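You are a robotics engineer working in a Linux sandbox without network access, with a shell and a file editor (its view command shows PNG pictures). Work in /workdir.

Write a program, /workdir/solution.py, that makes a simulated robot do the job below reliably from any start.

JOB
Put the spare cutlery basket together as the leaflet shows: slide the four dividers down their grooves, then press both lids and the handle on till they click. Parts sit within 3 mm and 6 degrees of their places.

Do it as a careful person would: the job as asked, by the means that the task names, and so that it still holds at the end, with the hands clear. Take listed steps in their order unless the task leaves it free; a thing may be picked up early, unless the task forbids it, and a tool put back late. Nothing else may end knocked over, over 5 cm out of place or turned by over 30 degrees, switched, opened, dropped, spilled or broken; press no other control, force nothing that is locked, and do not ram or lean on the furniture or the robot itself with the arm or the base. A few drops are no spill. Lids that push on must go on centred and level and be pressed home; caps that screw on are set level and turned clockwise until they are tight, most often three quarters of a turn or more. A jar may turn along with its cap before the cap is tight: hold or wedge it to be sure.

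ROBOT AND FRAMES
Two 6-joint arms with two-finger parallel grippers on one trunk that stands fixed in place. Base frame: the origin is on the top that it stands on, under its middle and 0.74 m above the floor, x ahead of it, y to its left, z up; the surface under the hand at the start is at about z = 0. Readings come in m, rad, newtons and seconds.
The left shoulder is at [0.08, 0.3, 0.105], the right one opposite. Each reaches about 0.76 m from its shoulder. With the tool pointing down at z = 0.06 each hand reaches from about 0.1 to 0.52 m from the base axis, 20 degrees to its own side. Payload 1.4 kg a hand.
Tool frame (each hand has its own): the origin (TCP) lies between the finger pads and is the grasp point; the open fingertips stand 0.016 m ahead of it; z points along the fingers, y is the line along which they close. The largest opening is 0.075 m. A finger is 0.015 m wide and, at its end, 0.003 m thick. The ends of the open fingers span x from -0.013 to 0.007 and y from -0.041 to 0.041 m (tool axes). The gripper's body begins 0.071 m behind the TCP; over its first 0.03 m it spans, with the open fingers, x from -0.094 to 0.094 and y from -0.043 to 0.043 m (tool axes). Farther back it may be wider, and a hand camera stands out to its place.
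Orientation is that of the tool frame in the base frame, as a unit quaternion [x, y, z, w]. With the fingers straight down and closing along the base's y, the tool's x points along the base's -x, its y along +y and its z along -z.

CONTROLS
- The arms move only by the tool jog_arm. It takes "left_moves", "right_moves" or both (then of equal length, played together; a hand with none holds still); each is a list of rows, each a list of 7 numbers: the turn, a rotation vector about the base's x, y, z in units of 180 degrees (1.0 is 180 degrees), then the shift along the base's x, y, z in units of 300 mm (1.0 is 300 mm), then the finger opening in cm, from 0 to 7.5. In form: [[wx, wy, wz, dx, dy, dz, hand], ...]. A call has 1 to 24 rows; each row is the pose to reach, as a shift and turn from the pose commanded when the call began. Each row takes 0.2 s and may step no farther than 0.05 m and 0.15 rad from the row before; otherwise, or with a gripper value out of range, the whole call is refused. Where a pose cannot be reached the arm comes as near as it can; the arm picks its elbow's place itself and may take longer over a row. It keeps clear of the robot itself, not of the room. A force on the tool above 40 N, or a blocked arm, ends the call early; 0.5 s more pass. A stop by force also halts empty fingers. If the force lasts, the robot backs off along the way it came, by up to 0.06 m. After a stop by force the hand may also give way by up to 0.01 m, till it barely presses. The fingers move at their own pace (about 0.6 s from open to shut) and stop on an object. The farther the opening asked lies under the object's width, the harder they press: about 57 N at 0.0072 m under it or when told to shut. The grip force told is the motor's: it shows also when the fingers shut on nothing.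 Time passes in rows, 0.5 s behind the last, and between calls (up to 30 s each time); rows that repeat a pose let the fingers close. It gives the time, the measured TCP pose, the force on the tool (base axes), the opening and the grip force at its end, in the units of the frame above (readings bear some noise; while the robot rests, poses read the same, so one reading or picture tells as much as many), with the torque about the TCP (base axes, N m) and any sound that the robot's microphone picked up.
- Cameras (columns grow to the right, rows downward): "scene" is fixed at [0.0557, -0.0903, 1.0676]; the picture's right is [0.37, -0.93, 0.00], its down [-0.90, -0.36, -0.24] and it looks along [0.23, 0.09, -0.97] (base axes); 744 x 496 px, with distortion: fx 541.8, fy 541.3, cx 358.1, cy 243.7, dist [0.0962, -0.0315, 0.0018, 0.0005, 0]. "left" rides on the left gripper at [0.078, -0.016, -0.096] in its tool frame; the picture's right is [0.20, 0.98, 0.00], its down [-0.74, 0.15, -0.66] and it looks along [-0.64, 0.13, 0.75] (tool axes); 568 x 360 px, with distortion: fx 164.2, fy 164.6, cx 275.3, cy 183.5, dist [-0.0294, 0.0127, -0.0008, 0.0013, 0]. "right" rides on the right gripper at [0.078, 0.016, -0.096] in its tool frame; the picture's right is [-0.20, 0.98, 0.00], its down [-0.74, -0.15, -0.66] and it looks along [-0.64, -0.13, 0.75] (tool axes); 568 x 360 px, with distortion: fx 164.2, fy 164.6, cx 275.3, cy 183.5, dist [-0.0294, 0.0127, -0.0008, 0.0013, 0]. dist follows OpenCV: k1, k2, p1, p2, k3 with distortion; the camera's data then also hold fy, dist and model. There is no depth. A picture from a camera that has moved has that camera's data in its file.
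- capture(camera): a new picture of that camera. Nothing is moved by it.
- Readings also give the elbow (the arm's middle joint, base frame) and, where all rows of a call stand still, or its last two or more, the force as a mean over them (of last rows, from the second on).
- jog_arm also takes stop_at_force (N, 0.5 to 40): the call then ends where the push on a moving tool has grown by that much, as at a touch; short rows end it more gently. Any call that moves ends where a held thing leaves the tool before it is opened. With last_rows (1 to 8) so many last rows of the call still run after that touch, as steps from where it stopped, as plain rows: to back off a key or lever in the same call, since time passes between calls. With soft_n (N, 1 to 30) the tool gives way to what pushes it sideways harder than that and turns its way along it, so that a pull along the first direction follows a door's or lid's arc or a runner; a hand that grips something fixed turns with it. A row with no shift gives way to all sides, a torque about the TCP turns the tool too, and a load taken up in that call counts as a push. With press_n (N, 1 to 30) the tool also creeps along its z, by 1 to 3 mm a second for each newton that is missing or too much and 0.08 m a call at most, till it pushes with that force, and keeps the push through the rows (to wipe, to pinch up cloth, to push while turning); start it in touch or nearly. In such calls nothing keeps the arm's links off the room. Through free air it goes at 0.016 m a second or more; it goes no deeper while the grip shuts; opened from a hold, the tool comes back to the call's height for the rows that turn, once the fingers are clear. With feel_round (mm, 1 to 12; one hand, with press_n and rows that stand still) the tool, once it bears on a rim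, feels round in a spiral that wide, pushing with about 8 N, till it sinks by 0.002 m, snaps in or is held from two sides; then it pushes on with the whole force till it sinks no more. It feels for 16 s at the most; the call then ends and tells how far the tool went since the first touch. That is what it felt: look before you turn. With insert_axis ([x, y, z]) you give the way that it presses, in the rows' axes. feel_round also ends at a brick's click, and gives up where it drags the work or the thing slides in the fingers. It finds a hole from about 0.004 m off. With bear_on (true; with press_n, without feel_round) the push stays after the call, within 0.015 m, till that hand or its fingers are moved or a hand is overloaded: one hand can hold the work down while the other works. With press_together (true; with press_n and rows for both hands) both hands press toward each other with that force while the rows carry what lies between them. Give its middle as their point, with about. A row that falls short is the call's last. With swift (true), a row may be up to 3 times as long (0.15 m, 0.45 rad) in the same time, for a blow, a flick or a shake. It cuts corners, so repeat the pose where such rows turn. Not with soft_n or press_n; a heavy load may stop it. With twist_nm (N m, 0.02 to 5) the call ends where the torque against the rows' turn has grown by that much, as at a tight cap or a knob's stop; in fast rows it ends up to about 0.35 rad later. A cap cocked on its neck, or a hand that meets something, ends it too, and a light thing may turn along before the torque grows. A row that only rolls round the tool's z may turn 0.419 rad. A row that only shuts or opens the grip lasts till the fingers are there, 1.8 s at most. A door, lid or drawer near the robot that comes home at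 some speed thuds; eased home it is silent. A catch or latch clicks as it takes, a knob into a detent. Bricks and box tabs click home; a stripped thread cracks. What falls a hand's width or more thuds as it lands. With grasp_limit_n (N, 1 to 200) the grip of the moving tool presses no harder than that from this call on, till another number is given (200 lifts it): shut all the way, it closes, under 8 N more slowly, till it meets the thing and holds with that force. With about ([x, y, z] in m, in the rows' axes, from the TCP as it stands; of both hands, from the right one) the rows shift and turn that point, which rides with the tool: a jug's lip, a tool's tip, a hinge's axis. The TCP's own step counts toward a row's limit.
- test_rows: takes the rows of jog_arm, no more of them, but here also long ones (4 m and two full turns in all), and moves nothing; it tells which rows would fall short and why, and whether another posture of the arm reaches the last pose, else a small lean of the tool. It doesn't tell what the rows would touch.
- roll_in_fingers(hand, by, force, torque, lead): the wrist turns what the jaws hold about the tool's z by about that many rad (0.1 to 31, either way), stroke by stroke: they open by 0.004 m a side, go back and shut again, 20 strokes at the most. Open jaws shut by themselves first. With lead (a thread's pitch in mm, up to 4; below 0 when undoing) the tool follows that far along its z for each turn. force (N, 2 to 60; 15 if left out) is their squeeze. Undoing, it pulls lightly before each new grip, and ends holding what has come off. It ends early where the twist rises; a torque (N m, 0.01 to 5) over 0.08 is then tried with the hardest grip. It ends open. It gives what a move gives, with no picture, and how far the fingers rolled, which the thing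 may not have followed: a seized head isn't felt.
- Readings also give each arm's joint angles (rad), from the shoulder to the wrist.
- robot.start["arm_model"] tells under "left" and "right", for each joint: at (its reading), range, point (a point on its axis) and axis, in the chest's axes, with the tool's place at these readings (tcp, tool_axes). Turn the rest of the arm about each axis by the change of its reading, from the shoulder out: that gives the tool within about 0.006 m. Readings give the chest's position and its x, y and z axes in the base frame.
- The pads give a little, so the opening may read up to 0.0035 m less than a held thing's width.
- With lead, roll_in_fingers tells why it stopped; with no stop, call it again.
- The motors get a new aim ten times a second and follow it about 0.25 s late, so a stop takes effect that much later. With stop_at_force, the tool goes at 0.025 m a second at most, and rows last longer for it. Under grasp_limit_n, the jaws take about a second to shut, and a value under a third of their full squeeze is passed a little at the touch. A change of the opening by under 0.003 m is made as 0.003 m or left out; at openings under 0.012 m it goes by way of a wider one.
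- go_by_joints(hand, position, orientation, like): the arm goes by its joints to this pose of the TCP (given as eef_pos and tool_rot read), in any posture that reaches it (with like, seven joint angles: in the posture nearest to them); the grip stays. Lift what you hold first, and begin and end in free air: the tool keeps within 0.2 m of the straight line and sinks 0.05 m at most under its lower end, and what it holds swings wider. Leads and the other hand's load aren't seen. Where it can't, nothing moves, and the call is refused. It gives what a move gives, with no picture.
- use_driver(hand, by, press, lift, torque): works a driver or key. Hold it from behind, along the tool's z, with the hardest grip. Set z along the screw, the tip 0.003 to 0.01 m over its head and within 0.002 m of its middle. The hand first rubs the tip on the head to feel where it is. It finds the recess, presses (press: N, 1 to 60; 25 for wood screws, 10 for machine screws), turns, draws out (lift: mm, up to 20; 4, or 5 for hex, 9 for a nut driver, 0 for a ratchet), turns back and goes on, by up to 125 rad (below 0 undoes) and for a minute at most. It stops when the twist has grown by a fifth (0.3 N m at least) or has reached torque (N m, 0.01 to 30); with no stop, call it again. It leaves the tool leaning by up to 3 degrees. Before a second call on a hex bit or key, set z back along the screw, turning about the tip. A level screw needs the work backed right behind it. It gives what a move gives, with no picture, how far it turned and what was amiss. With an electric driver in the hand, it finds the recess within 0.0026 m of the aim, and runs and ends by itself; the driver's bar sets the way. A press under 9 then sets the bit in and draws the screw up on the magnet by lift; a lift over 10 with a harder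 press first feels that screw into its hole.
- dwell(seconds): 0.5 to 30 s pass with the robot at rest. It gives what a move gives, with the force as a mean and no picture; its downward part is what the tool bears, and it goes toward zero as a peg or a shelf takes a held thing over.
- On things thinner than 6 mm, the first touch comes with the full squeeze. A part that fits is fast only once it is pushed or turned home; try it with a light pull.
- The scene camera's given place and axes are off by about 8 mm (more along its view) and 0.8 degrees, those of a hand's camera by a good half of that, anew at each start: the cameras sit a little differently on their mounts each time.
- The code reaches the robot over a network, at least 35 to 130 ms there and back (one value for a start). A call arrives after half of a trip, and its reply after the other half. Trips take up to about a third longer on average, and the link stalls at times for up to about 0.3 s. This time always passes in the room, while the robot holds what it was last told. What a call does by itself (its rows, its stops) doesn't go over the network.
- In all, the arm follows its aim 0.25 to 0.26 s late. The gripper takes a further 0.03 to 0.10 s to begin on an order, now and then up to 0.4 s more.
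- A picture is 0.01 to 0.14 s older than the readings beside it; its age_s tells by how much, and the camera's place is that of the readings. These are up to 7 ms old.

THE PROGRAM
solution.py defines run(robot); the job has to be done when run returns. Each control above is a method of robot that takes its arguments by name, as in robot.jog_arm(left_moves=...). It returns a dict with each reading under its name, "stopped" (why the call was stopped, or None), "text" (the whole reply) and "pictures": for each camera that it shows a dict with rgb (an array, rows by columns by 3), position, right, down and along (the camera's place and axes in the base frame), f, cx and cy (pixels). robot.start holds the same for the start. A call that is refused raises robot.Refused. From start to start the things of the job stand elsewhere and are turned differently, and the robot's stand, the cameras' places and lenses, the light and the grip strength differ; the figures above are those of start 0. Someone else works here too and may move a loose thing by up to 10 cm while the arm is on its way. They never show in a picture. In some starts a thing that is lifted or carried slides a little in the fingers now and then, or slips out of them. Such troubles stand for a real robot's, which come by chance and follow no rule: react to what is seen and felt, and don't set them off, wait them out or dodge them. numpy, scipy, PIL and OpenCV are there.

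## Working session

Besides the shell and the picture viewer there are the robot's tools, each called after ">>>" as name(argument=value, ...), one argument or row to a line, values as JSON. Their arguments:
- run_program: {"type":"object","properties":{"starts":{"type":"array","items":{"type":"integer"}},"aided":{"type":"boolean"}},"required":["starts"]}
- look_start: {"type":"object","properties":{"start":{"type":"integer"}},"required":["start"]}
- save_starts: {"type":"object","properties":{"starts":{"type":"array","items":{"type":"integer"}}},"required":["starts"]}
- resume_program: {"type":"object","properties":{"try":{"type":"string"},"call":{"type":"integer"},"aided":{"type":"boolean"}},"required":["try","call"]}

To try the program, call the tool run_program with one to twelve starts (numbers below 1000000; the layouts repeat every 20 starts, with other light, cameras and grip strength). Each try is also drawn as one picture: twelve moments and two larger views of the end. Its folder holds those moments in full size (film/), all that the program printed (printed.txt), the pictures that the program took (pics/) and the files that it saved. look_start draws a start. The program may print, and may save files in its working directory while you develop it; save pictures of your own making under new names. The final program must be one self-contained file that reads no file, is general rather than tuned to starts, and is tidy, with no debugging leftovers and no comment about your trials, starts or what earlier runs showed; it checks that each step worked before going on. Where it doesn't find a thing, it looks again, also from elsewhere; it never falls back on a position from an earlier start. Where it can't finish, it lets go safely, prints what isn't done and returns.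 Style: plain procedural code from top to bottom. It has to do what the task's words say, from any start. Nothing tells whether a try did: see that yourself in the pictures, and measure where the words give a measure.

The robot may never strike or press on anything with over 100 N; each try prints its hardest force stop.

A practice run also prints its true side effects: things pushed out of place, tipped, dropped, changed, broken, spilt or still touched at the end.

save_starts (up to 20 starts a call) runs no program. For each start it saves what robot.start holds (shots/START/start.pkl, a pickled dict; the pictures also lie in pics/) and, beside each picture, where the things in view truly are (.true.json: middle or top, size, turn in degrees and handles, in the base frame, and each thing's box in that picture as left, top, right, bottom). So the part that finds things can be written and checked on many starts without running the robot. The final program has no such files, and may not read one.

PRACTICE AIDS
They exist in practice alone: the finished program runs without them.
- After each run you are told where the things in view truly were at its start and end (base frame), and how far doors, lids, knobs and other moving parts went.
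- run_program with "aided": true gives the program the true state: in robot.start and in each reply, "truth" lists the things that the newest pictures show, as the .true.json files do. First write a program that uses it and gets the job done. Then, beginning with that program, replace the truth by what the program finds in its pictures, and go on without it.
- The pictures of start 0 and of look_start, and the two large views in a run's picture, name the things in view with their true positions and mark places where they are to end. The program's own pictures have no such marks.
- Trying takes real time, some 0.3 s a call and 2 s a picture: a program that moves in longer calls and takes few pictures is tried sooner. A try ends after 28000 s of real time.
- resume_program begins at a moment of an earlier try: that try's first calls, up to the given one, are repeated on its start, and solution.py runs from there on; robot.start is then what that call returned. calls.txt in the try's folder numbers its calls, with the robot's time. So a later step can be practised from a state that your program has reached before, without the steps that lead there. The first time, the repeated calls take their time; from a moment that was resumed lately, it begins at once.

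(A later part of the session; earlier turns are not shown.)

View /workdir/v/a.png

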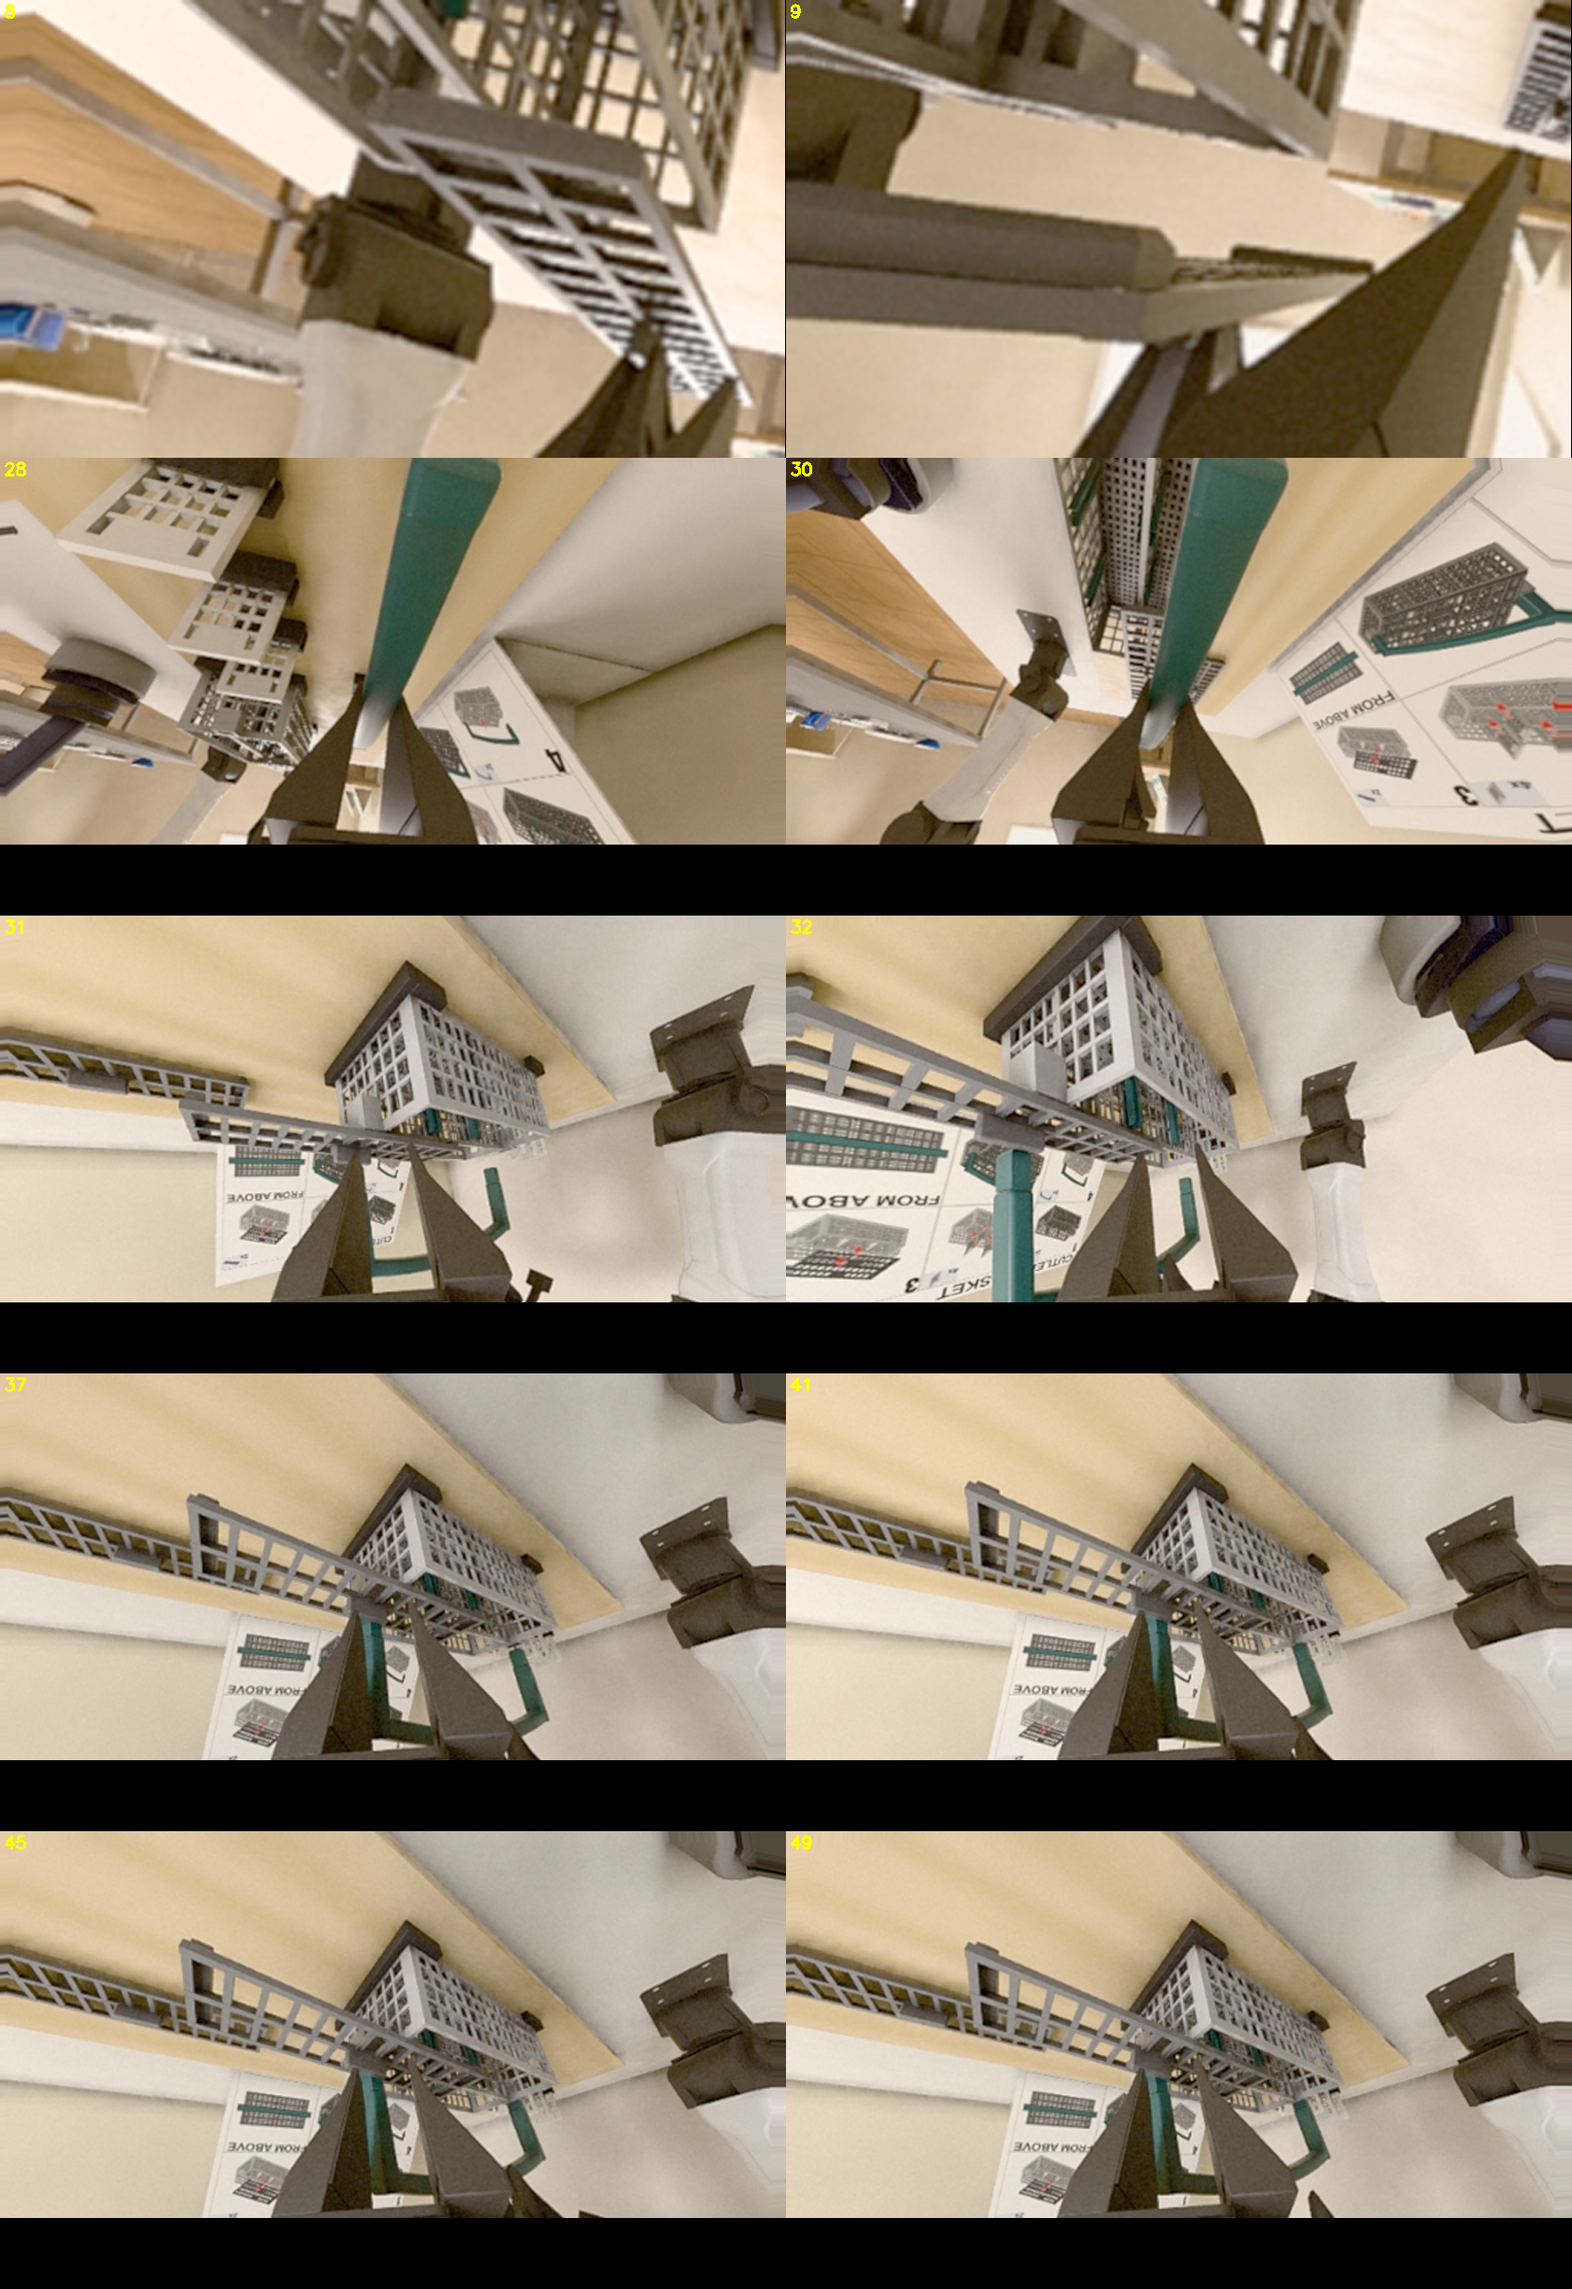

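```bash
cd /workdir; ls; cat build.sh; wc -l src/*; cat src/a_shapes.py
```

```text
F1.pkl
F2.pkl
F3.pkl
T0.pkl
T1.pkl
T2.pkl
T3.pkl
T4.pkl
T5.pkl
T6.pkl
T7.pkl
body.py
build.sh
camutil.py
devlib.py
fing0.py
fing1.py
fing2.py
fing3.py
fing4.py
fit0.py
fit1.py
fit2.py
fit3.py
fitp.py
fr.py
kin.py
models.py
pics
pnp0.py
prof.py
reach.py
rect1.py
rect2.py
runs
sh2.py
sheet.py
shots
solution.py
src
start0
tint.py
tmount.py
toff.py
v
vis.py
zoom.py
#!/bin/sh
cd /workdir/src && cat a_shapes.py b_see.py c_belief.py d_move.py "$@" > ../solution.py
  164 src/a_shapes.py
  268 src/b_see.py
  216 src/c_belief.py
   76 src/d_move.py
   79 src/e_exp.py
   23 src/z_dev.py
  826 total
import cv2
import numpy as np
from scipy.spatial.transform import Rotation

np.seterr(divide="ignore", invalid="ignore")
RANDOM = np.random.default_rng(0)
MM, DEG = 0.001, np.pi / 180
HANDS = ("left", "right")


# ---------------------------------------------------------------- poses

def pose(p=(0, 0, 0), rot=None):
    T = np.eye(4)
    T[:3, 3] = p
    if rot is not None:
        T[:3, :3] = rot
    return T


def turn(w):
    return Rotation.from_rotvec(w).as_matrix()


def rotvec(R):
    return Rotation.from_matrix(R).as_rotvec()


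def at(x=0, y=0, z=0, yaw=0, pitch=0, roll=0):
    """A pose from millimetres and degrees about z, y and x."""
    return pose(np.array([x, y, z]) * MM, Rotation.from_euler("ZYX", [yaw, pitch, roll], degrees=True).as_matrix())


def inv(T):
    return pose(-T[:3, :3].T @ T[:3, 3], T[:3, :3].T)


def nudge(T, d):
    """T shifted by d[:3] and turned by d[3:], both in its own axes."""
    return T @ pose(d[:3], turn(d[3:]))


def offset(A, B):
    """The nudge that takes pose A to pose B."""
    D = inv(A) @ B
    return np.r_[D[:3, 3], rotvec(D[:3, :3])]


def apply(T, X):
    return np.asarray(X, float) @ T[:3, :3].T + T[:3, 3]


def adjoint(T):
    R = T[:3, :3]
    return np.block([[R, np.cross(T[:3, 3], R.T).T], [np.zeros((3, 3)), R]])


def spread(shift, angle):
    """The covariance of a nudge, from deviations in millimetres and degrees."""
    return np.diag(np.r_[np.broadcast_to(shift, 3) * MM, np.broadcast_to(angle, 3) * DEG] ** 2)


# ---------------------------------------------------------------- the shapes of the kit (mm)

GREY, TEAL, BLACK, WOOD, WHITE, SLATE, GREEN, TABLE = range(1, 9)
COLOURS = np.float32([(190, 175, 160), (130, 121, 115), (22, 36, 28), (28, 20, 10), (200, 165, 115),
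                      (215, 203, 193), (105, 100, 98), (47, 72, 65), (205, 192, 178)])


def box(stuff, x, y, z, holes=None, cuts=()):
    """A block. holes: (axis, edges, edges) of a lattice through it; cuts: (normal, point) of bevels."""
    lo, hi = np.sort(np.array([x, y, z], float), axis=1).T * MM
    corners = np.array([[(lo, hi)[(n >> k) & 1][k] for k in range(3)] for n in range(8)])
    if holes:
        holes = (holes[0], np.float32(holes[1]) * MM, np.float32(holes[2]) * MM)
    cuts = [(np.array(n) / np.linalg.norm(n), np.array(p) * MM) for n, p in cuts]
    return dict(stuff=stuff, lo=lo, hi=hi, corners=corners, holes=holes, cuts=cuts)


def taper(stuff, z, one, other):
    """A block that goes from one rectangle (x0, x1, y0, y1) at z[0] to another at z[1]."""
    both, cuts = np.array([one, other], float), []
    for k in range(4):
        normal, point = np.zeros(3), np.array([0, 0, z[0]], float)
        normal[k // 2], normal[2], point[k // 2] = 1, (one[k] - other[k]) / (z[1] - z[0]), one[k]
        cuts.append((normal if k % 2 else -normal, point))
    return box(stuff, (both[:, 0].min(), both[:, 1].max()), (both[:, 2].min(), both[:, 3].max()), z, cuts=cuts)


def lattice(first, last, count, bar):
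    """Edges of `count` holes between two limits, parted by bars."""
    lines = np.linspace(first, last, count + 1)
    return np.r_[first, np.ravel(lines[1:-1, None] + [-bar / 2, bar / 2]), last]


def shell_shape():
    rows, columns = lattice(12, 82, 4, 2.1), lattice(-97, 97, 15, 2)
    blocks = [box(GREY, (-2, 2), (-102, 102), (0, 90), (0, columns, lattice(9, 85, 4, 2.1))),
              box(GREY, (-53, 53), (-102, 102), (3.8, 4),
                  (2, lattice(-54.1, 54.1, 15, 3.05), lattice(-103.4, 103.4, 29, 3.05)))]
    for s in (-1, 1):
        blocks += [box(GREY, (s * 56, s * 53), (-105, 105), (0, 90), (0, columns, rows)),
                   box(GREY, (-53, 53), (s * 105, s * 102), (0, 90), (1, lattice(-45, 45, 7, 2), rows)),
                   box(GREY, (-11.5, 11.5), (s * 105, s * 122), (63.6, 90),
                       (2, [-8.35, 8.35], sorted([s * 108.2, s * 118.8])))]
        blocks += [box(TEAL, x, (y + e * 2.5, y + e * 5.6), (4, 82), cuts=[((0, -e * 6, 2.1), (0, y + e * 2.5, 76))])
                   for x in ((s * 2, s * 7), (s * 48, s * 53)) for y in (-36, 36) for e in (-1, 1)]
    return blocks


def board_shape():
    blocks = []
    for s in (-1, 1):
        blocks.append(box(BLACK, (-64.4, 64.4), (s * 105.5, s * 113.4), (0, 13.8)))
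        blocks += [box(BLACK, (e * 56.5, e * 64.4), (s * 75.3, s * 105.5), (0, 13.8)) for e in (-1, 1)]
        blocks += [box(BLACK, (22.4, 77.6), (y + s * 2.3, y + s * 9.4), (0, 21.6)) for y in (200, 255, 310, 365)]
        blocks.append(box(BLACK, (127.1, 162.9), (240 + s * 99.3, 240 + s * 127.5), (0, 15.5)))
    return blocks + [box(WOOD, (-90, 230), (-430, 430), (-22, 0))]


def divider_shape():
    return [box(WHITE, (-24.9, 24.9), (-2, 2), (0, 78), (1, lattice(-18.6, 18.6, 4, 1.55), lattice(8.4, 71.5, 5, 1.6))),
            box(WHITE, (-14.1, 14.1), (-2.05, 2.05), (60.6, 71.5))]


def lid_shape():
    return [box(SLATE, (-27.2, 27.2), (-102.8, 102.8), (6.7, 11.7),
                (2, lattice(-22.8, 22.8, 2, 3.9), lattice(-99, 99, 13, 3.9))),
            box(SLATE, (-3, 3), (-16.1, 16.1), (11.7, 25.5))] + [
            box(BLACK, (-24, 24), (s * 92.3, s * 101.6), (0, 6.7)) for s in (-1, 1)]


def handle_shape():
    blocks = [box(GREEN, (-8.5, 8.5), (s * 107.85, s * 118.95), (0, 87.9)) for s in (-1, 1)]
    ys = np.linspace(-113.4, 113.4, 11)
    zs = 100 - 13.8 * (ys / 113.4) ** 2
    for y0, y1, z0, z1 in zip(ys, ys[1:], zs, zs[1:]):
        up = np.array([0, z0 - z1, y1 - y0])
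        blocks.append(box(GREEN, (-9, 9), (y0, y1), (min(z0, z1) - 11, max(z0, z1) + 1),
                          cuts=[(up, (0, y0, z0)), (-up, (0, y0, z0 - 9.7))]))
    return blocks


# A finger from its tip back: z, its edge towards the camera, its far edge and its thickness.
FINGER = np.array([(15, 7.3, -3.9, 2.65), (0, 8.3, -17, 4.4), (-13, 8.4, -25.1, 6.7), (-32, 9.6, -38.9, 13.2),
                   (-50, 8.9, -43.2, 21.5), (-64, 10, -45, 24)])


def hand_shape(opening):
    blocks = [box(BLACK, (-45, 12), (-62, 62), (-200, -62)), box(BLACK, (12, 100), (-30, 30), (-125, -78))]
    for s in (-1, 1):
        cuts = [(far, near, *sorted([s * opening / 2, s * (opening / 2 + thick)])) for z, near, far, thick in FINGER]
        blocks += [taper(BLACK, FINGER[k:k + 2, 0], cuts[k], cuts[k + 1]) for k in range(len(FINGER) - 1)]
    return blocks


DIVIDERS = ["divider 1", "divider 2", "divider 3", "divider 4"]
LIDS = ["lid 1", "lid 2"]
PARTS = DIVIDERS + LIDS + ["handle"]
SHAPES = {"shell": shell_shape(), "board": board_shape(), "handle": handle_shape(),
          **dict.fromkeys(DIVIDERS, divider_shape()), **dict.fromkeys(LIDS, lid_shape())}
# Where the kit's board keeps the parts, seen from the middle of the shell's foot.
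STORED = dict(zip(PARTS, [at(50, y) for y in (365, 310, 255, 200)] + [at(35, -280), at(125, -280), at(145, 240)]))
```

```bash
cd /workdir; cat src/b_see.py
```

```text
# ---------------------------------------------------------------- drawing the shapes and matching them to a picture

TILE = 14
EDGES = np.array([(n, n | k) for n in range(8) for k in (1, 2, 4) if not n & k])


def pixel_span(corners, u, v):
    """Rows and columns of the ray grid that a block (corners in camera axes) may cover."""
    near = 0.01
    if corners[:, 2].max() <= near:
        return None
    if corners[:, 2].min() < near:
        a, b = corners[EDGES[:, 0]], corners[EDGES[:, 1]]
        cross = (a[:, 2] < near) != (b[:, 2] < near)
        a, b = a[cross], b[cross]
        corners = np.vstack([corners[corners[:, 2] >= near],
                             a + (b - a) * ((near - a[:, 2]) / (b[:, 2] - a[:, 2]))[:, None]])
    x, y = corners[:, 0] / corners[:, 2], corners[:, 1] / corners[:, 2]
    x0, x1 = np.searchsorted(u, [x.min(), x.max()])
    y0, y1 = np.searchsorted(v, [y.min(), y.max()])
    return (slice(y0, y1), slice(x0, x1)) if x1 > x0 and y1 > y0 else None


def render(u, v, bodies):
    """Ray-casts bodies [(blocks, pose in the camera)]: kind of face, depth and body number for each ray."""
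    depth = np.full((len(v), len(u)), 9, np.float32)
    label = np.zeros(depth.shape, np.uint8)
    owner = np.full(depth.shape, -1, np.int8)
    for number, (blocks, T) in enumerate(bodies):
        R = np.float32(T[:3, :3].T)
        eye = np.float32(-R @ T[:3, 3])
        for b in blocks:
            span = pixel_span(apply(T, b["corners"]), u, v)
            if span is None:
                continue
            ray = [R[k, 0] * u[None, span[1]] + (R[k, 1] * v[span[0], None] + R[k, 2] + np.float32(1e-7))
                   for k in range(3)]
            ends = [(np.float32(b["lo"][k] - eye[k]) / ray[k], np.float32(b["hi"][k] - eye[k]) / ray[k])
                    for k in range(3)]
            enter = [np.minimum(*e) for e in ends]
            t = np.maximum(np.maximum(enter[0], enter[1]), enter[2])
            leave = np.minimum(np.minimum(np.maximum(*ends[0]), np.maximum(*ends[1])), np.maximum(*ends[2]))
            hit = (t < leave) & (t > 0) & (t < depth[span])
            if not hit.any():
                continue
            t, leave, ray = t[hit], leave[hit], np.array([r[hit] for r in ray])
            axis = np.where(t == enter[1][hit], 1, 2 * (t == enter[2][hit]))
            if b["holes"]:
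                inside, walls = axis == b["holes"][0], []
                across = [k for k in range(3) if k != b["holes"][0]]
                for k, edges in zip(across, b["holes"][1:]):
                    cell = np.searchsorted(edges, eye[k] + t * ray[k])
                    inside &= cell % 2 == 1
                    walls.append((edges.take(cell - (ray[k] < 0), mode="clip") - eye[k]) / ray[k])
                t = np.where(inside, np.minimum(*walls), t)
                axis = np.where(inside, np.where(walls[0] < walls[1], *across), axis)
            face = 2 * axis + (np.take_along_axis(ray, axis[None], 0)[0] < 0)
            for normal, point in b["cuts"]:
                slope = np.float32(normal) @ ray
                cut = np.float32(normal @ (point - eye)) / slope
                main = np.argmax(np.abs(normal))
                face = np.where((slope < 0) & (cut > t), 2 * main + (normal[main] > 0), face)
                t = np.where(slope < 0, np.maximum(t, cut), t)
                leave = np.where(slope > 0, np.minimum(leave, cut), leave)
            seen = (t < leave) & (t < depth[span][hit])
            hit[hit] = seen
            depth[span][hit] = t[seen]
            label[span][hit] = 6 * b["stuff"] + face[seen]
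            owner[span][hit] = number
    return label, depth, owner


def straighten(pic):
    """A picture as an ideal pinhole view, with the camera's pose as the robot reads it."""
    K = np.array([[pic["f"], 0, pic["cx"]], [0, pic.get("fy", pic["f"]), pic["cy"]], [0, 0, 1.0]])
    size = pic["rgb"].shape[1::-1]
    mx, my = cv2.initUndistortRectifyMap(K, np.array(pic.get("dist", np.zeros(5)), float), None, K, size, cv2.CV_32F)
    image = cv2.remap(np.float32(pic["rgb"]), mx, my, cv2.INTER_CUBIC, borderMode=cv2.BORDER_REPLICATE)
    valid = (mx > 0) & (my > 0) & (mx < size[0] - 1) & (my < size[1] - 1)
    axes = Rotation.from_matrix(np.array([pic["right"], pic["down"], pic["along"]]).T).as_matrix()
    return dict(image=np.clip(image, 0, 255), valid=valid, K=K, read=pose(pic["position"], axes))


def project(view, X):
    """Pixels of points given in the camera's axes."""
    return X[..., :2] / np.maximum(X[..., 2:], 1e-3) * np.diag(view["K"])[:2] + view["K"][:2, 2]


def ray_grid(view, window=None, shrink=1, fine=1):
    """Ray slopes for a window (left, top, columns, rows) of shrunken pixels, `fine` rays across each."""
    window = window or (0, 0, *view["valid"].shape[::-1])
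    K = view["K"]
    return [np.float32((window[k] - 0.5 + (np.arange(window[k + 2] * fine) + 0.5) * shrink / fine - K[k, 2]) / K[k, k])
            for k in (0, 1)]


def window_round(view, bodies, shrink):
    """The part of the picture, in whole tiles of shrunken pixels, that holds the bodies."""
    u, v = ray_grid(view)
    spans = [s for blocks, T in bodies for b in blocks if (s := pixel_span(apply(T, b["corners"]), u, v))]
    if not spans:
        return None
    out, step = [], TILE * shrink
    for k, size in ((1, len(u)), (0, len(v))):
        lo = max(0, min(s[k].start for s in spans) - 4 * shrink)
        hi = min(size, max(s[k].stop for s in spans) + 4 * shrink)
        count = min(-(-(hi - lo) // step), size // step)
        out.append((min(lo, size - count * step), count * TILE))
    return out[0][0], out[1][0], out[0][1], out[1][1]


def shrunk(image, window, shrink):
    x0, y0, w, h = window
    return cv2.resize(np.float32(image[y0:y0 + h * shrink, x0:x0 + w * shrink]), (w, h), interpolation=cv2.INTER_AREA)


def coverage(view, window, shrink, bodies):
    """How much of each pixel each kind of face covers; the kinds; each pixel's point and body."""
    fine, size = max(2, shrink), window[2:]
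    label, depth, owner = render(*ray_grid(view, window, shrink, fine), bodies)
    kinds = np.nonzero(np.bincount(label.ravel()))[0]
    cover = np.stack([cv2.resize(cv2.compare(label, int(n), cv2.CMP_EQ), size, interpolation=cv2.INTER_AREA)
                      for n in kinds], -1)
    cover = cv2.GaussianBlur(np.float32(cover) / 255, (0, 0), 0.85).reshape(cover.shape)
    # An edge moves with the nearer of the two surfaces that meet at it; the bare board yields to what is on it.
    key = np.float32(np.floor(depth * 1e4) * 32 + owner + 1 + 2 ** 20 * (label // 6 == WOOD))
    key = cv2.erode(key, np.ones((2 * fine + 1, 2 * fine + 1), np.uint8))[fine // 2::fine, fine // 2::fine] % 2 ** 20
    u, v = ray_grid(view, window, shrink)
    rays = np.stack(np.broadcast_arrays(u[None], v[:, None], np.float32(1)), -1)
    return cover, kinds, rays * np.maximum(key // 32 * 1e-4, 0.01)[..., None], np.int8(key % 32 - 1)


def tiles(a):
    h, w = a.shape[0] // TILE, a.shape[1] // TILE
    return a.reshape(h, TILE, w, TILE, -1).swapaxes(1, 2).reshape(h * w, TILE * TILE, -1)


def slopes(a):
    return [tiles(cv2.Sobel(a, -1, *d, ksize=1, scale=0.5).reshape(a.shape)) for d in ((1, 0), (0, 1))]


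def compare(view, bodies, wanted, shrink):
    """Compares a picture with the drawn bodies, each tile having its own colours for the kinds of face.
    For each wanted body in sight: the normal equations of its nudge, how well its edges agree, their amount."""
    window = window_round(view, [bodies[n] for n in wanted], shrink)
    if window is None:
        return {}
    image = cv2.GaussianBlur(shrunk(view["image"], window, shrink), (0, 0), 0.5 if shrink == 1 else 0.8)
    cover, kinds, points, owner = coverage(view, window, shrink, bodies)
    valid = (shrunk(view["valid"], window, shrink) > 0.9)
    edgy = tiles((cover.max(2) < 0.9) & valid)
    busy = (edgy & np.isin(tiles(owner), wanted)).sum((1, 2)) > 6
    if not busy.any():
        return {}
    real, steps = [s[busy] for s in slopes(image)], [s[busy] for s in slopes(cover)]
    valid, image, points, owner, cover = (tiles(a)[busy] for a in (valid, image, points, owner, cover))
    edgy, cover, image = edgy[busy], cover * valid, image * valid
    gram, moment = cover.swapaxes(1, 2) @ cover, cover.swapaxes(1, 2) @ image
    eye = np.eye(len(kinds), dtype=np.float32)
    usual = np.linalg.solve(gram.sum(0) + eye, moment.sum(0) + COLOURS[kinds // 6])
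    stiff = 0.3 if shrink == 1 else 2.0
    solver = np.linalg.inv(gram + stiff * eye)
    colours = solver @ (moment + stiff * usual)
    rest = image - cover @ colours
    square = (rest ** 2).mean(2, keepdims=True)
    weight = valid / np.sqrt(square.sum(1, keepdims=True) / valid.sum(1, keepdims=True) + 6 + square / 3)
    drawn = [s @ colours for s in steps]
    found = {}
    for n in wanted:
        mine = (owner == n) & valid
        amount = (mine & edgy).sum((1, 2))
        t = amount > 6
        if not t.any():
            continue
        T, X, mine = np.float32(bodies[n][1]), points[t], mine[t]
        moves = np.stack([np.broadcast_to(T[:3, k], X.shape) for k in range(3)]
                         + [np.cross(T[:3, k], X - T[:3, 3]) for k in range(3)], -1)
        z = X[..., 2:, None]
        flow = (moves[..., :2, :] - X[..., :2, None] / z * moves[..., 2:, :]) / z * np.float32(view["K"][0, 0] / shrink)
        jac = -sum((drawn[k][t] * mine)[..., None] * flow[..., k:k + 1, :] for k in (0, 1))
        flat = jac.reshape(len(jac), TILE * TILE, -1)
        jac = (flat - cover[t] @ (solver[t] @ (cover[t].swapaxes(1, 2) @ flat))).reshape(jac.shape)
        jac = np.float64((jac * weight[t][..., None]).reshape(-1, 6))
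        both, one, other = (sum((a[t] * b[t] * mine).sum((1, 2)) for a, b in zip(p, q))
                            for p, q in ((real, drawn), (real, real), (drawn, drawn)))
        agreement = np.average(both / np.sqrt(one * other + 1e-3), weights=amount[t])
        found[n] = jac.T @ jac, jac.T @ (rest[t] * weight[t]).ravel(), agreement, amount.sum() * shrink
    return found


def tint(rgb):
    """Brightness and two hues; a change of light shifts each of them alike all over."""
    return np.log(rgb + 20) @ np.float32([[0.33, 1.5, -2], [0.33, 0, 4], [0.33, -1.5, -2]])


def hunt(view, bodies, wanted, cov, shrink, tries=400):
    """Tries random nudges of the first wanted body, the others riding along. Gives the best one and its score."""
    window = window_round(view, [bodies[n] for n in wanted], shrink)
    if window is None:
        return np.zeros(6), -1
    cover, kinds, points, owner = coverage(view, window, shrink, bodies)
    expected = tint(cover @ COLOURS[kinds // 6])
    # Sample the wanted bodies and the ground just round them, leaving out the bare board.
    mine = np.isin(owner, wanted) & (cover[..., kinds // 6 != WOOD].sum(2) > 0.3)
    ring = cv2.dilate(np.uint8(mine), np.ones((5, 5), np.uint8)) > 0
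    nearest = cv2.erode(np.where(mine, points[..., 2], 9), np.ones((5, 5), np.uint8))
    points = points * np.where(mine, 1, nearest / points[..., 2])[..., None]
    pick = np.flatnonzero(ring & (shrunk(view["valid"], window, shrink) > 0.5))
    if len(pick) < 30:
        return np.zeros(6), -1
    pick = RANDOM.permutation(pick)[:500]
    T = bodies[wanted[0]][1]
    X, expected = apply(inv(T), points.reshape(-1, 3)[pick]), expected.reshape(-1, 3)[pick]
    seen = np.dstack([tint(cv2.GaussianBlur(view["image"], (0, 0), 0.8 * shrink)), np.float32(view["valid"])])
    root = np.linalg.cholesky(cov + 1e-12 * np.eye(6))
    draws = RANDOM.normal(size=(3 * tries, 6))
    draws[0] = 0
    for _ in range(8):
        d = draws @ root.T
        moved = X @ (T[:3, :3] @ turn(d[:, 3:])).swapaxes(1, 2) + apply(T, d[:, :3])[:, None]
        got = cv2.remap(seen, np.float32(project(view, moved)), None, cv2.INTER_LINEAR)
        use = np.float32(got[..., 3:] > 0.99)
        count = use.sum(1, keepdims=True) + 1e-3
        a, b = ((c - (c * use).sum(1, keepdims=True) / count) * use for c in (got[..., :3], expected))
        score = 2 * (a * b).sum((1, 2)) / ((a * a + b * b).sum((1, 2)) + 1e-3)
        score = score * np.minimum(1, count.ravel() / (0.7 * len(pick))) - 0.002 * (draws ** 2).sum(1)
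        order = np.argsort(-score)[:25]
        best, top = draws[order], score[order[0]]
        a, b, c = (best[RANDOM.integers(len(best), size=tries)] for _ in range(3))
        draws = np.vstack([best, a + 0.5 * (b - c) + 0.03 * RANDOM.normal(size=(tries, 6))])
    return root @ best[0], top


def find_mount(views, nominal):
    """The camera's true pose on its hand, from the outlines of the dark open fingers."""
    def outline(X, view, opening):
        """Pixels along the outlines, and the directions that lead off the fingers."""
        ends, steps = [], np.linspace(0.1, 0.9, 5)[:, None, None]
        z, near, far, thick = FINGER[:5].T
        for s in (-1, 1):
            outer, inner = np.c_[near, s * (opening / 2 + thick), z], np.c_[far, np.full(5, s * opening / 2), z]
            ends += [(outer[k], outer[k + 1], (0, s, 0)) for k in range(4)]
            ends += [(inner[k], inner[k + 1], (0, -s, 0)) for k in range(4)]
            ends.append((outer[0], (near[0], s * opening / 2, z[0]), (0, 0, 1)))
        a, b, out = np.array(ends).swapaxes(0, 1)
        a, b, out = (project(view, apply(inv(X), p * MM)) for p in (a, b, a + out))
        normal = (b - a)[:, ::-1] * [1, -1] / np.linalg.norm(b - a, axis=1)[:, None]
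        normal *= np.sign((normal * (out - a)).sum(1))[:, None]
        return (a + steps * (b - a)).reshape(-1, 2), np.tile(normal, (len(steps), 1))

    prior, d = np.linalg.inv(spread((4, 4, 7), 0.3)), np.zeros(6)
    for reach in (24, 24, 16, 12, 8, 6, 4, 3, 2, 2):
        H, g = prior.copy(), -prior @ d
        for view, opening in views:
            pixel, normal = outline(nudge(nominal, d), view, opening)
            along = np.arange(-reach - 1, reach + 1.1, 0.25)
            profile = cv2.remap(cv2.GaussianBlur(view["image"].mean(2), (0, 0), 0.5),
                                np.float32(pixel[:, None] + normal[:, None] * along[:, None]), None, cv2.INTER_LINEAR)
            rise = (profile[:, 8:] - profile[:, :-8]) * (profile[:, :-8] < 90)
            miss = along[4:-4][rise.argmax(1)]
            jac = np.array([((outline(nudge(nominal, d + e), view, opening)[0] - pixel) * normal).sum(1) / 1e-4
                            for e in np.eye(6) * 1e-4]).T
            weight = (rise.max(1) > 20) * (pixel[:, 1] < 262) / (0.2 + (reach / 8) ** 2) / (1 + (5 * miss / reach) ** 2)
            H, g = H + jac.T @ (jac * weight[:, None]), g + jac.T @ (miss * weight)
        d += np.linalg.solve(H, g)
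    return nudge(nominal, d)
```

```bash
cd /workdir; cat src/c_belief.py
```

```text
# ---------------------------------------------------------------- the arms

JOINTS = [0, 1, 3, 4, 5, 6]


def read_tool(reading, hand):
    return pose(reading[hand + "_eef_pos"], Rotation.from_quat(reading[hand + "_tool_rot"]).as_matrix())


def new_arm(start, hand):
    model, chest = start["arm_model"][hand], np.array(start["chest position"])
    axes = np.array(model["axis"])[JOINTS]
    view, tool = straighten(start["pictures"][hand]), read_tool(start, hand)
    arm = dict(zero=np.array(model["at"])[JOINTS], range=np.array(model["range"])[JOINTS],
               points=np.array(model["point"])[JOINTS] + chest, axes=axes / np.linalg.norm(axes, axis=1)[:, None],
               tool=pose(np.array(model["tcp"]) + chest, Rotation.from_matrix(np.array(model["tool_axes"]).T).as_matrix()),
               command=tool, opening=1000 * start[hand + "_finger_gap"], read_mount=inv(tool) @ view["read"])
    arm["mount"] = find_mount([(view, arm["opening"])], arm["read_mount"])
    arm["q"] = arm["q_seen"] = joints_for(arm, tool, arm["zero"])[0]
    return arm


def forward(arm, q):
    """The tool's pose at these joint angles, and its nudge per radian of each joint."""
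    T, axes, points = np.eye(4), [], []
    for axis, point, R in zip(arm["axes"], arm["points"], turn(arm["axes"] * (q - arm["zero"])[:, None])):
        axes.append(T[:3, :3] @ axis)
        points.append(apply(T, point))
        T = T @ pose(point - R @ point, R)
    T = T @ arm["tool"]
    return T, np.hstack([np.cross(axes, T[:3, 3] - points) @ T[:3, :3], axes @ T[:3, :3]]).T


def joints_for(arm, goal, q):
    """Joint angles for a tool pose, and how far they keep from their limits."""
    for _ in range(40):
        T, jac = forward(arm, q)
        miss = offset(T, goal)
        if np.abs(miss).max() < 1e-5:
            return q, np.minimum(q - arm["range"][:, 0], arm["range"][:, 1] - q).min()
        step = np.linalg.solve(jac.T @ jac + 1e-6 * np.eye(6), jac.T @ miss)
        q = q + step * min(1, 0.4 / np.abs(step).max())
    return q, -1


# ---------------------------------------------------------------- what the robot believes (a Kalman filter)
# The unknowns: each arm's joint errors, the shell's pose in the base frame, and the pose of the board
# and of each part on its parent, which is the shell or the hand that holds it.

THINGS = ["shell", "board"] + PARTS
SLOT = {name: slice(6 * k, 6 * k + 6) for k, name in enumerate([*HANDS] + THINGS)}
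SIZE = 6 * len(SLOT)
GOOD = 0.55


def new_world(robot):
    w = dict(robot=robot, reading=robot.start, arms={hand: new_arm(robot.start, hand) for hand in HANDS},
             est={**STORED, "board": at(), "shell": at(280, 0, 22), **dict.fromkeys(HANDS, np.zeros(6))},
             parent=dict.fromkeys(THINGS[1:], "shell"), cov=np.zeros((SIZE, SIZE)), lost=set())
    for hand in HANDS:
        doubt(w, hand, np.eye(6) * (2.2 * DEG) ** 2)
    doubt(w, "shell", spread((0, 0, 1), (0.2, 0.2, 0)))
    doubt(w, "board", spread((0.4, 0.4, 0.05), (0.02, 0.02, 0.1)))
    for name in PARTS:
        doubt(w, name, spread((1, 0.5, 0.1), (0.5, 0.5, 0.5)))
    return w


def doubt(w, name, cov):
    w["cov"][SLOT[name], SLOT[name]] += cov


def shifted(est, dx):
    return {name: x + dx[SLOT[name]] if name in HANDS else nudge(x, dx[SLOT[name]]) for name, x in est.items()}


def frame(w, name, est=None):
    """The pose of a thing or a tool in the base frame, and how it depends on the unknowns."""
    est = est or w["est"]
    jac = np.zeros((6, SIZE))
    if name in HANDS:
        T, jac[:, SLOT[name]] = forward(w["arms"][name], w["arms"][name]["q"] + est[name])
        return T, jac
    T, jac[:, SLOT[name]] = est[name], np.eye(6)
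    if name == "shell":
        return T, jac
    above, above_jac = frame(w, w["parent"][name], est)
    return above @ T, jac + adjoint(inv(T)) @ above_jac


def relative(w, name, to, est=None):
    (A, jac_a), (B, jac_b) = frame(w, to, est), frame(w, name, est)
    T = inv(A) @ B
    return T, jac_b - adjoint(inv(T)) @ jac_a


def where(w, name, to="shell"):
    return relative(w, name, to)[0]


def drift(w):
    """Joint errors change with the posture, and a carried part may shift in the fingers."""
    for hand, arm in w["arms"].items():
        way = np.linalg.norm(arm["q"] - arm["q_seen"])
        arm["q_seen"] = arm["q"]
        if way > 1e-3:
            doubt(w, hand, np.eye(6) * (min(0.08 + 1.2 * way, 0.8) * DEG) ** 2)
            for name in PARTS:
                if w["parent"][name] == hand:
                    doubt(w, name, spread(0.4, 0.6))


def hand_over(w, name, parent, cov):
    """From now on the part rides on another parent."""
    drift(w)
    change = np.eye(SIZE)
    w["est"][name], change[SLOT[name]] = relative(w, name, parent)
    w["parent"][name], w["cov"] = parent, change @ w["cov"] @ change.T
    doubt(w, name, cov)


def in_camera(w, view, est):
    """The things as bodies to draw, and how their poses in the camera depend on the unknowns."""
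    camera = inv(w["arms"][view["hand"]]["mount"])
    frames = [relative(w, name, view["hand"], est) for name in THINGS]
    return ([([] if name in w["lost"] else SHAPES[name], camera @ T) for name, (T, _) in zip(THINGS, frames)],
            [jac for _, jac in frames])


def snap(w, hand):
    """A new picture, with the two hands masked out."""
    view, arm = straighten(w["robot"].capture(camera=hand)["pictures"][hand]), w["arms"][hand]
    view["hand"] = hand
    arm["q"] = joints_for(arm, view["read"] @ inv(arm["read_mount"]), arm["q"])[0]
    drift(w)
    for other in HANDS:
        body = hand_shape(1000 * w["reading"][other + "_finger_gap"]), inv(arm["mount"]) @ where(w, other, hand)
        covered = np.uint8(render(*ray_grid(view), [body])[0])
        view["valid"] &= cv2.dilate(covered, np.ones((5, 5) if other == hand else (9, 9), np.uint8)) == 0
    return view


def rough(w, view, names, shrink, dx):
    """Moves the estimate to where a random search finds these things. Gives the new shift and the score."""
    bodies, jacs = in_camera(w, view, shifted(w["est"], dx))
    wanted = [THINGS.index(name) for name in names]
    jac = jacs[wanted[0]]
    cov = jac @ w["cov"] @ jac.T + spread(0.2, 0.1)
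    d, score = hunt(view, bodies, wanted, 1.5 * cov, shrink)
    return dx + w["cov"] @ jac.T @ np.linalg.solve(cov, d), score


def fine(w, view, names, levels, dx):
    """Fits the things to the picture, starting from the shift dx. Gives the shift, its covariance and the fits."""
    for count, shrink in enumerate(levels):
        bodies, jacs = in_camera(w, view, shifted(w["est"], dx))
        found = compare(view, bodies, [THINGS.index(name) for name in names], shrink)
        H, g, fits = np.zeros((SIZE, SIZE)), np.zeros(SIZE), dict.fromkeys(names, (0, 0))
        for n, (own_H, own_g, agreement, amount) in found.items():
            fits[THINGS[n]] = agreement, amount
            if amount > 150 and agreement > GOOD * count / len(levels):
                soften = 0.05 * np.linalg.inv(np.eye(6) + 0.05 * own_H @ spread(0.1 * shrink, 0.05 * shrink))
                H += jacs[n].T @ soften @ own_H @ jacs[n]
                g += jacs[n].T @ soften @ own_g * 1.4
        cov = np.linalg.solve(np.eye(SIZE) + w["cov"] @ H, w["cov"])
        dx = cov @ (g + H @ dx)
    return dx, (cov + cov.T) / 2, fits


def accept(w, dx, cov):
    w["est"], w["cov"] = shifted(w["est"], dx), cov


def agreement_of(fits, names):
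    agreement, amount = np.array([fits.get(name, (0, 0)) for name in names]).T
    return agreement @ amount / (amount.sum() + 50)


def resting(w):
    return [name for name in THINGS if name not in w["lost"] and w["parent"].get(name) not in HANDS]


def find_kit(w, view):
    """Searches the table in front of the robot for the kit."""
    doubt(w, "shell", spread((45, 45, 0), (0, 0, 12)))
    known, tried = w["est"]["shell"], []
    for x in (200, 280, 360):
        for y in range(-240, 241, 80):
            w["est"]["shell"] = at(x, y, 22)
            dx, score = rough(w, view, resting(w), 4, np.zeros(SIZE))
            tried.append((score, w["est"]["shell"], dx))
    for _, w["est"]["shell"], dx in sorted(tried, key=lambda t: -t[0])[:4]:
        dx = rough(w, view, resting(w), 3, dx)[0]
        dx, cov, fits = fine(w, view, resting(w), (4, 4, 2, 2, 2, 1, 1, 1), dx)
        if agreement_of(fits, ["shell"]) > GOOD + 0.1:
            accept(w, dx, cov)
            return True
    w["est"]["shell"] = known
    return False


def match(w, view, sharp):
    """Brings the belief in line with a picture. Tells how well each thing fits, or None if the kit isn't there."""
    names = [name for name in THINGS if name not in w["lost"]]
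    levels = (2, 2, 1, 1, 1) if sharp else (2, 2, 2)
    jac = relative(w, "shell", view["hand"])[1]
    sure = np.trace((jac @ w["cov"] @ jac.T)[3:, 3:]) < (0.7 * DEG) ** 2
    for search in (False, True)[not sure:]:
        dx = rough(w, view, resting(w), 3, np.zeros(SIZE))[0] if search else np.zeros(SIZE)
        dx, cov, fits = fine(w, view, names, (2,) * search + levels, dx)
        if agreement_of(fits, resting(w)) > GOOD:
            accept(w, dx, cov)
            return fits
    return None
```

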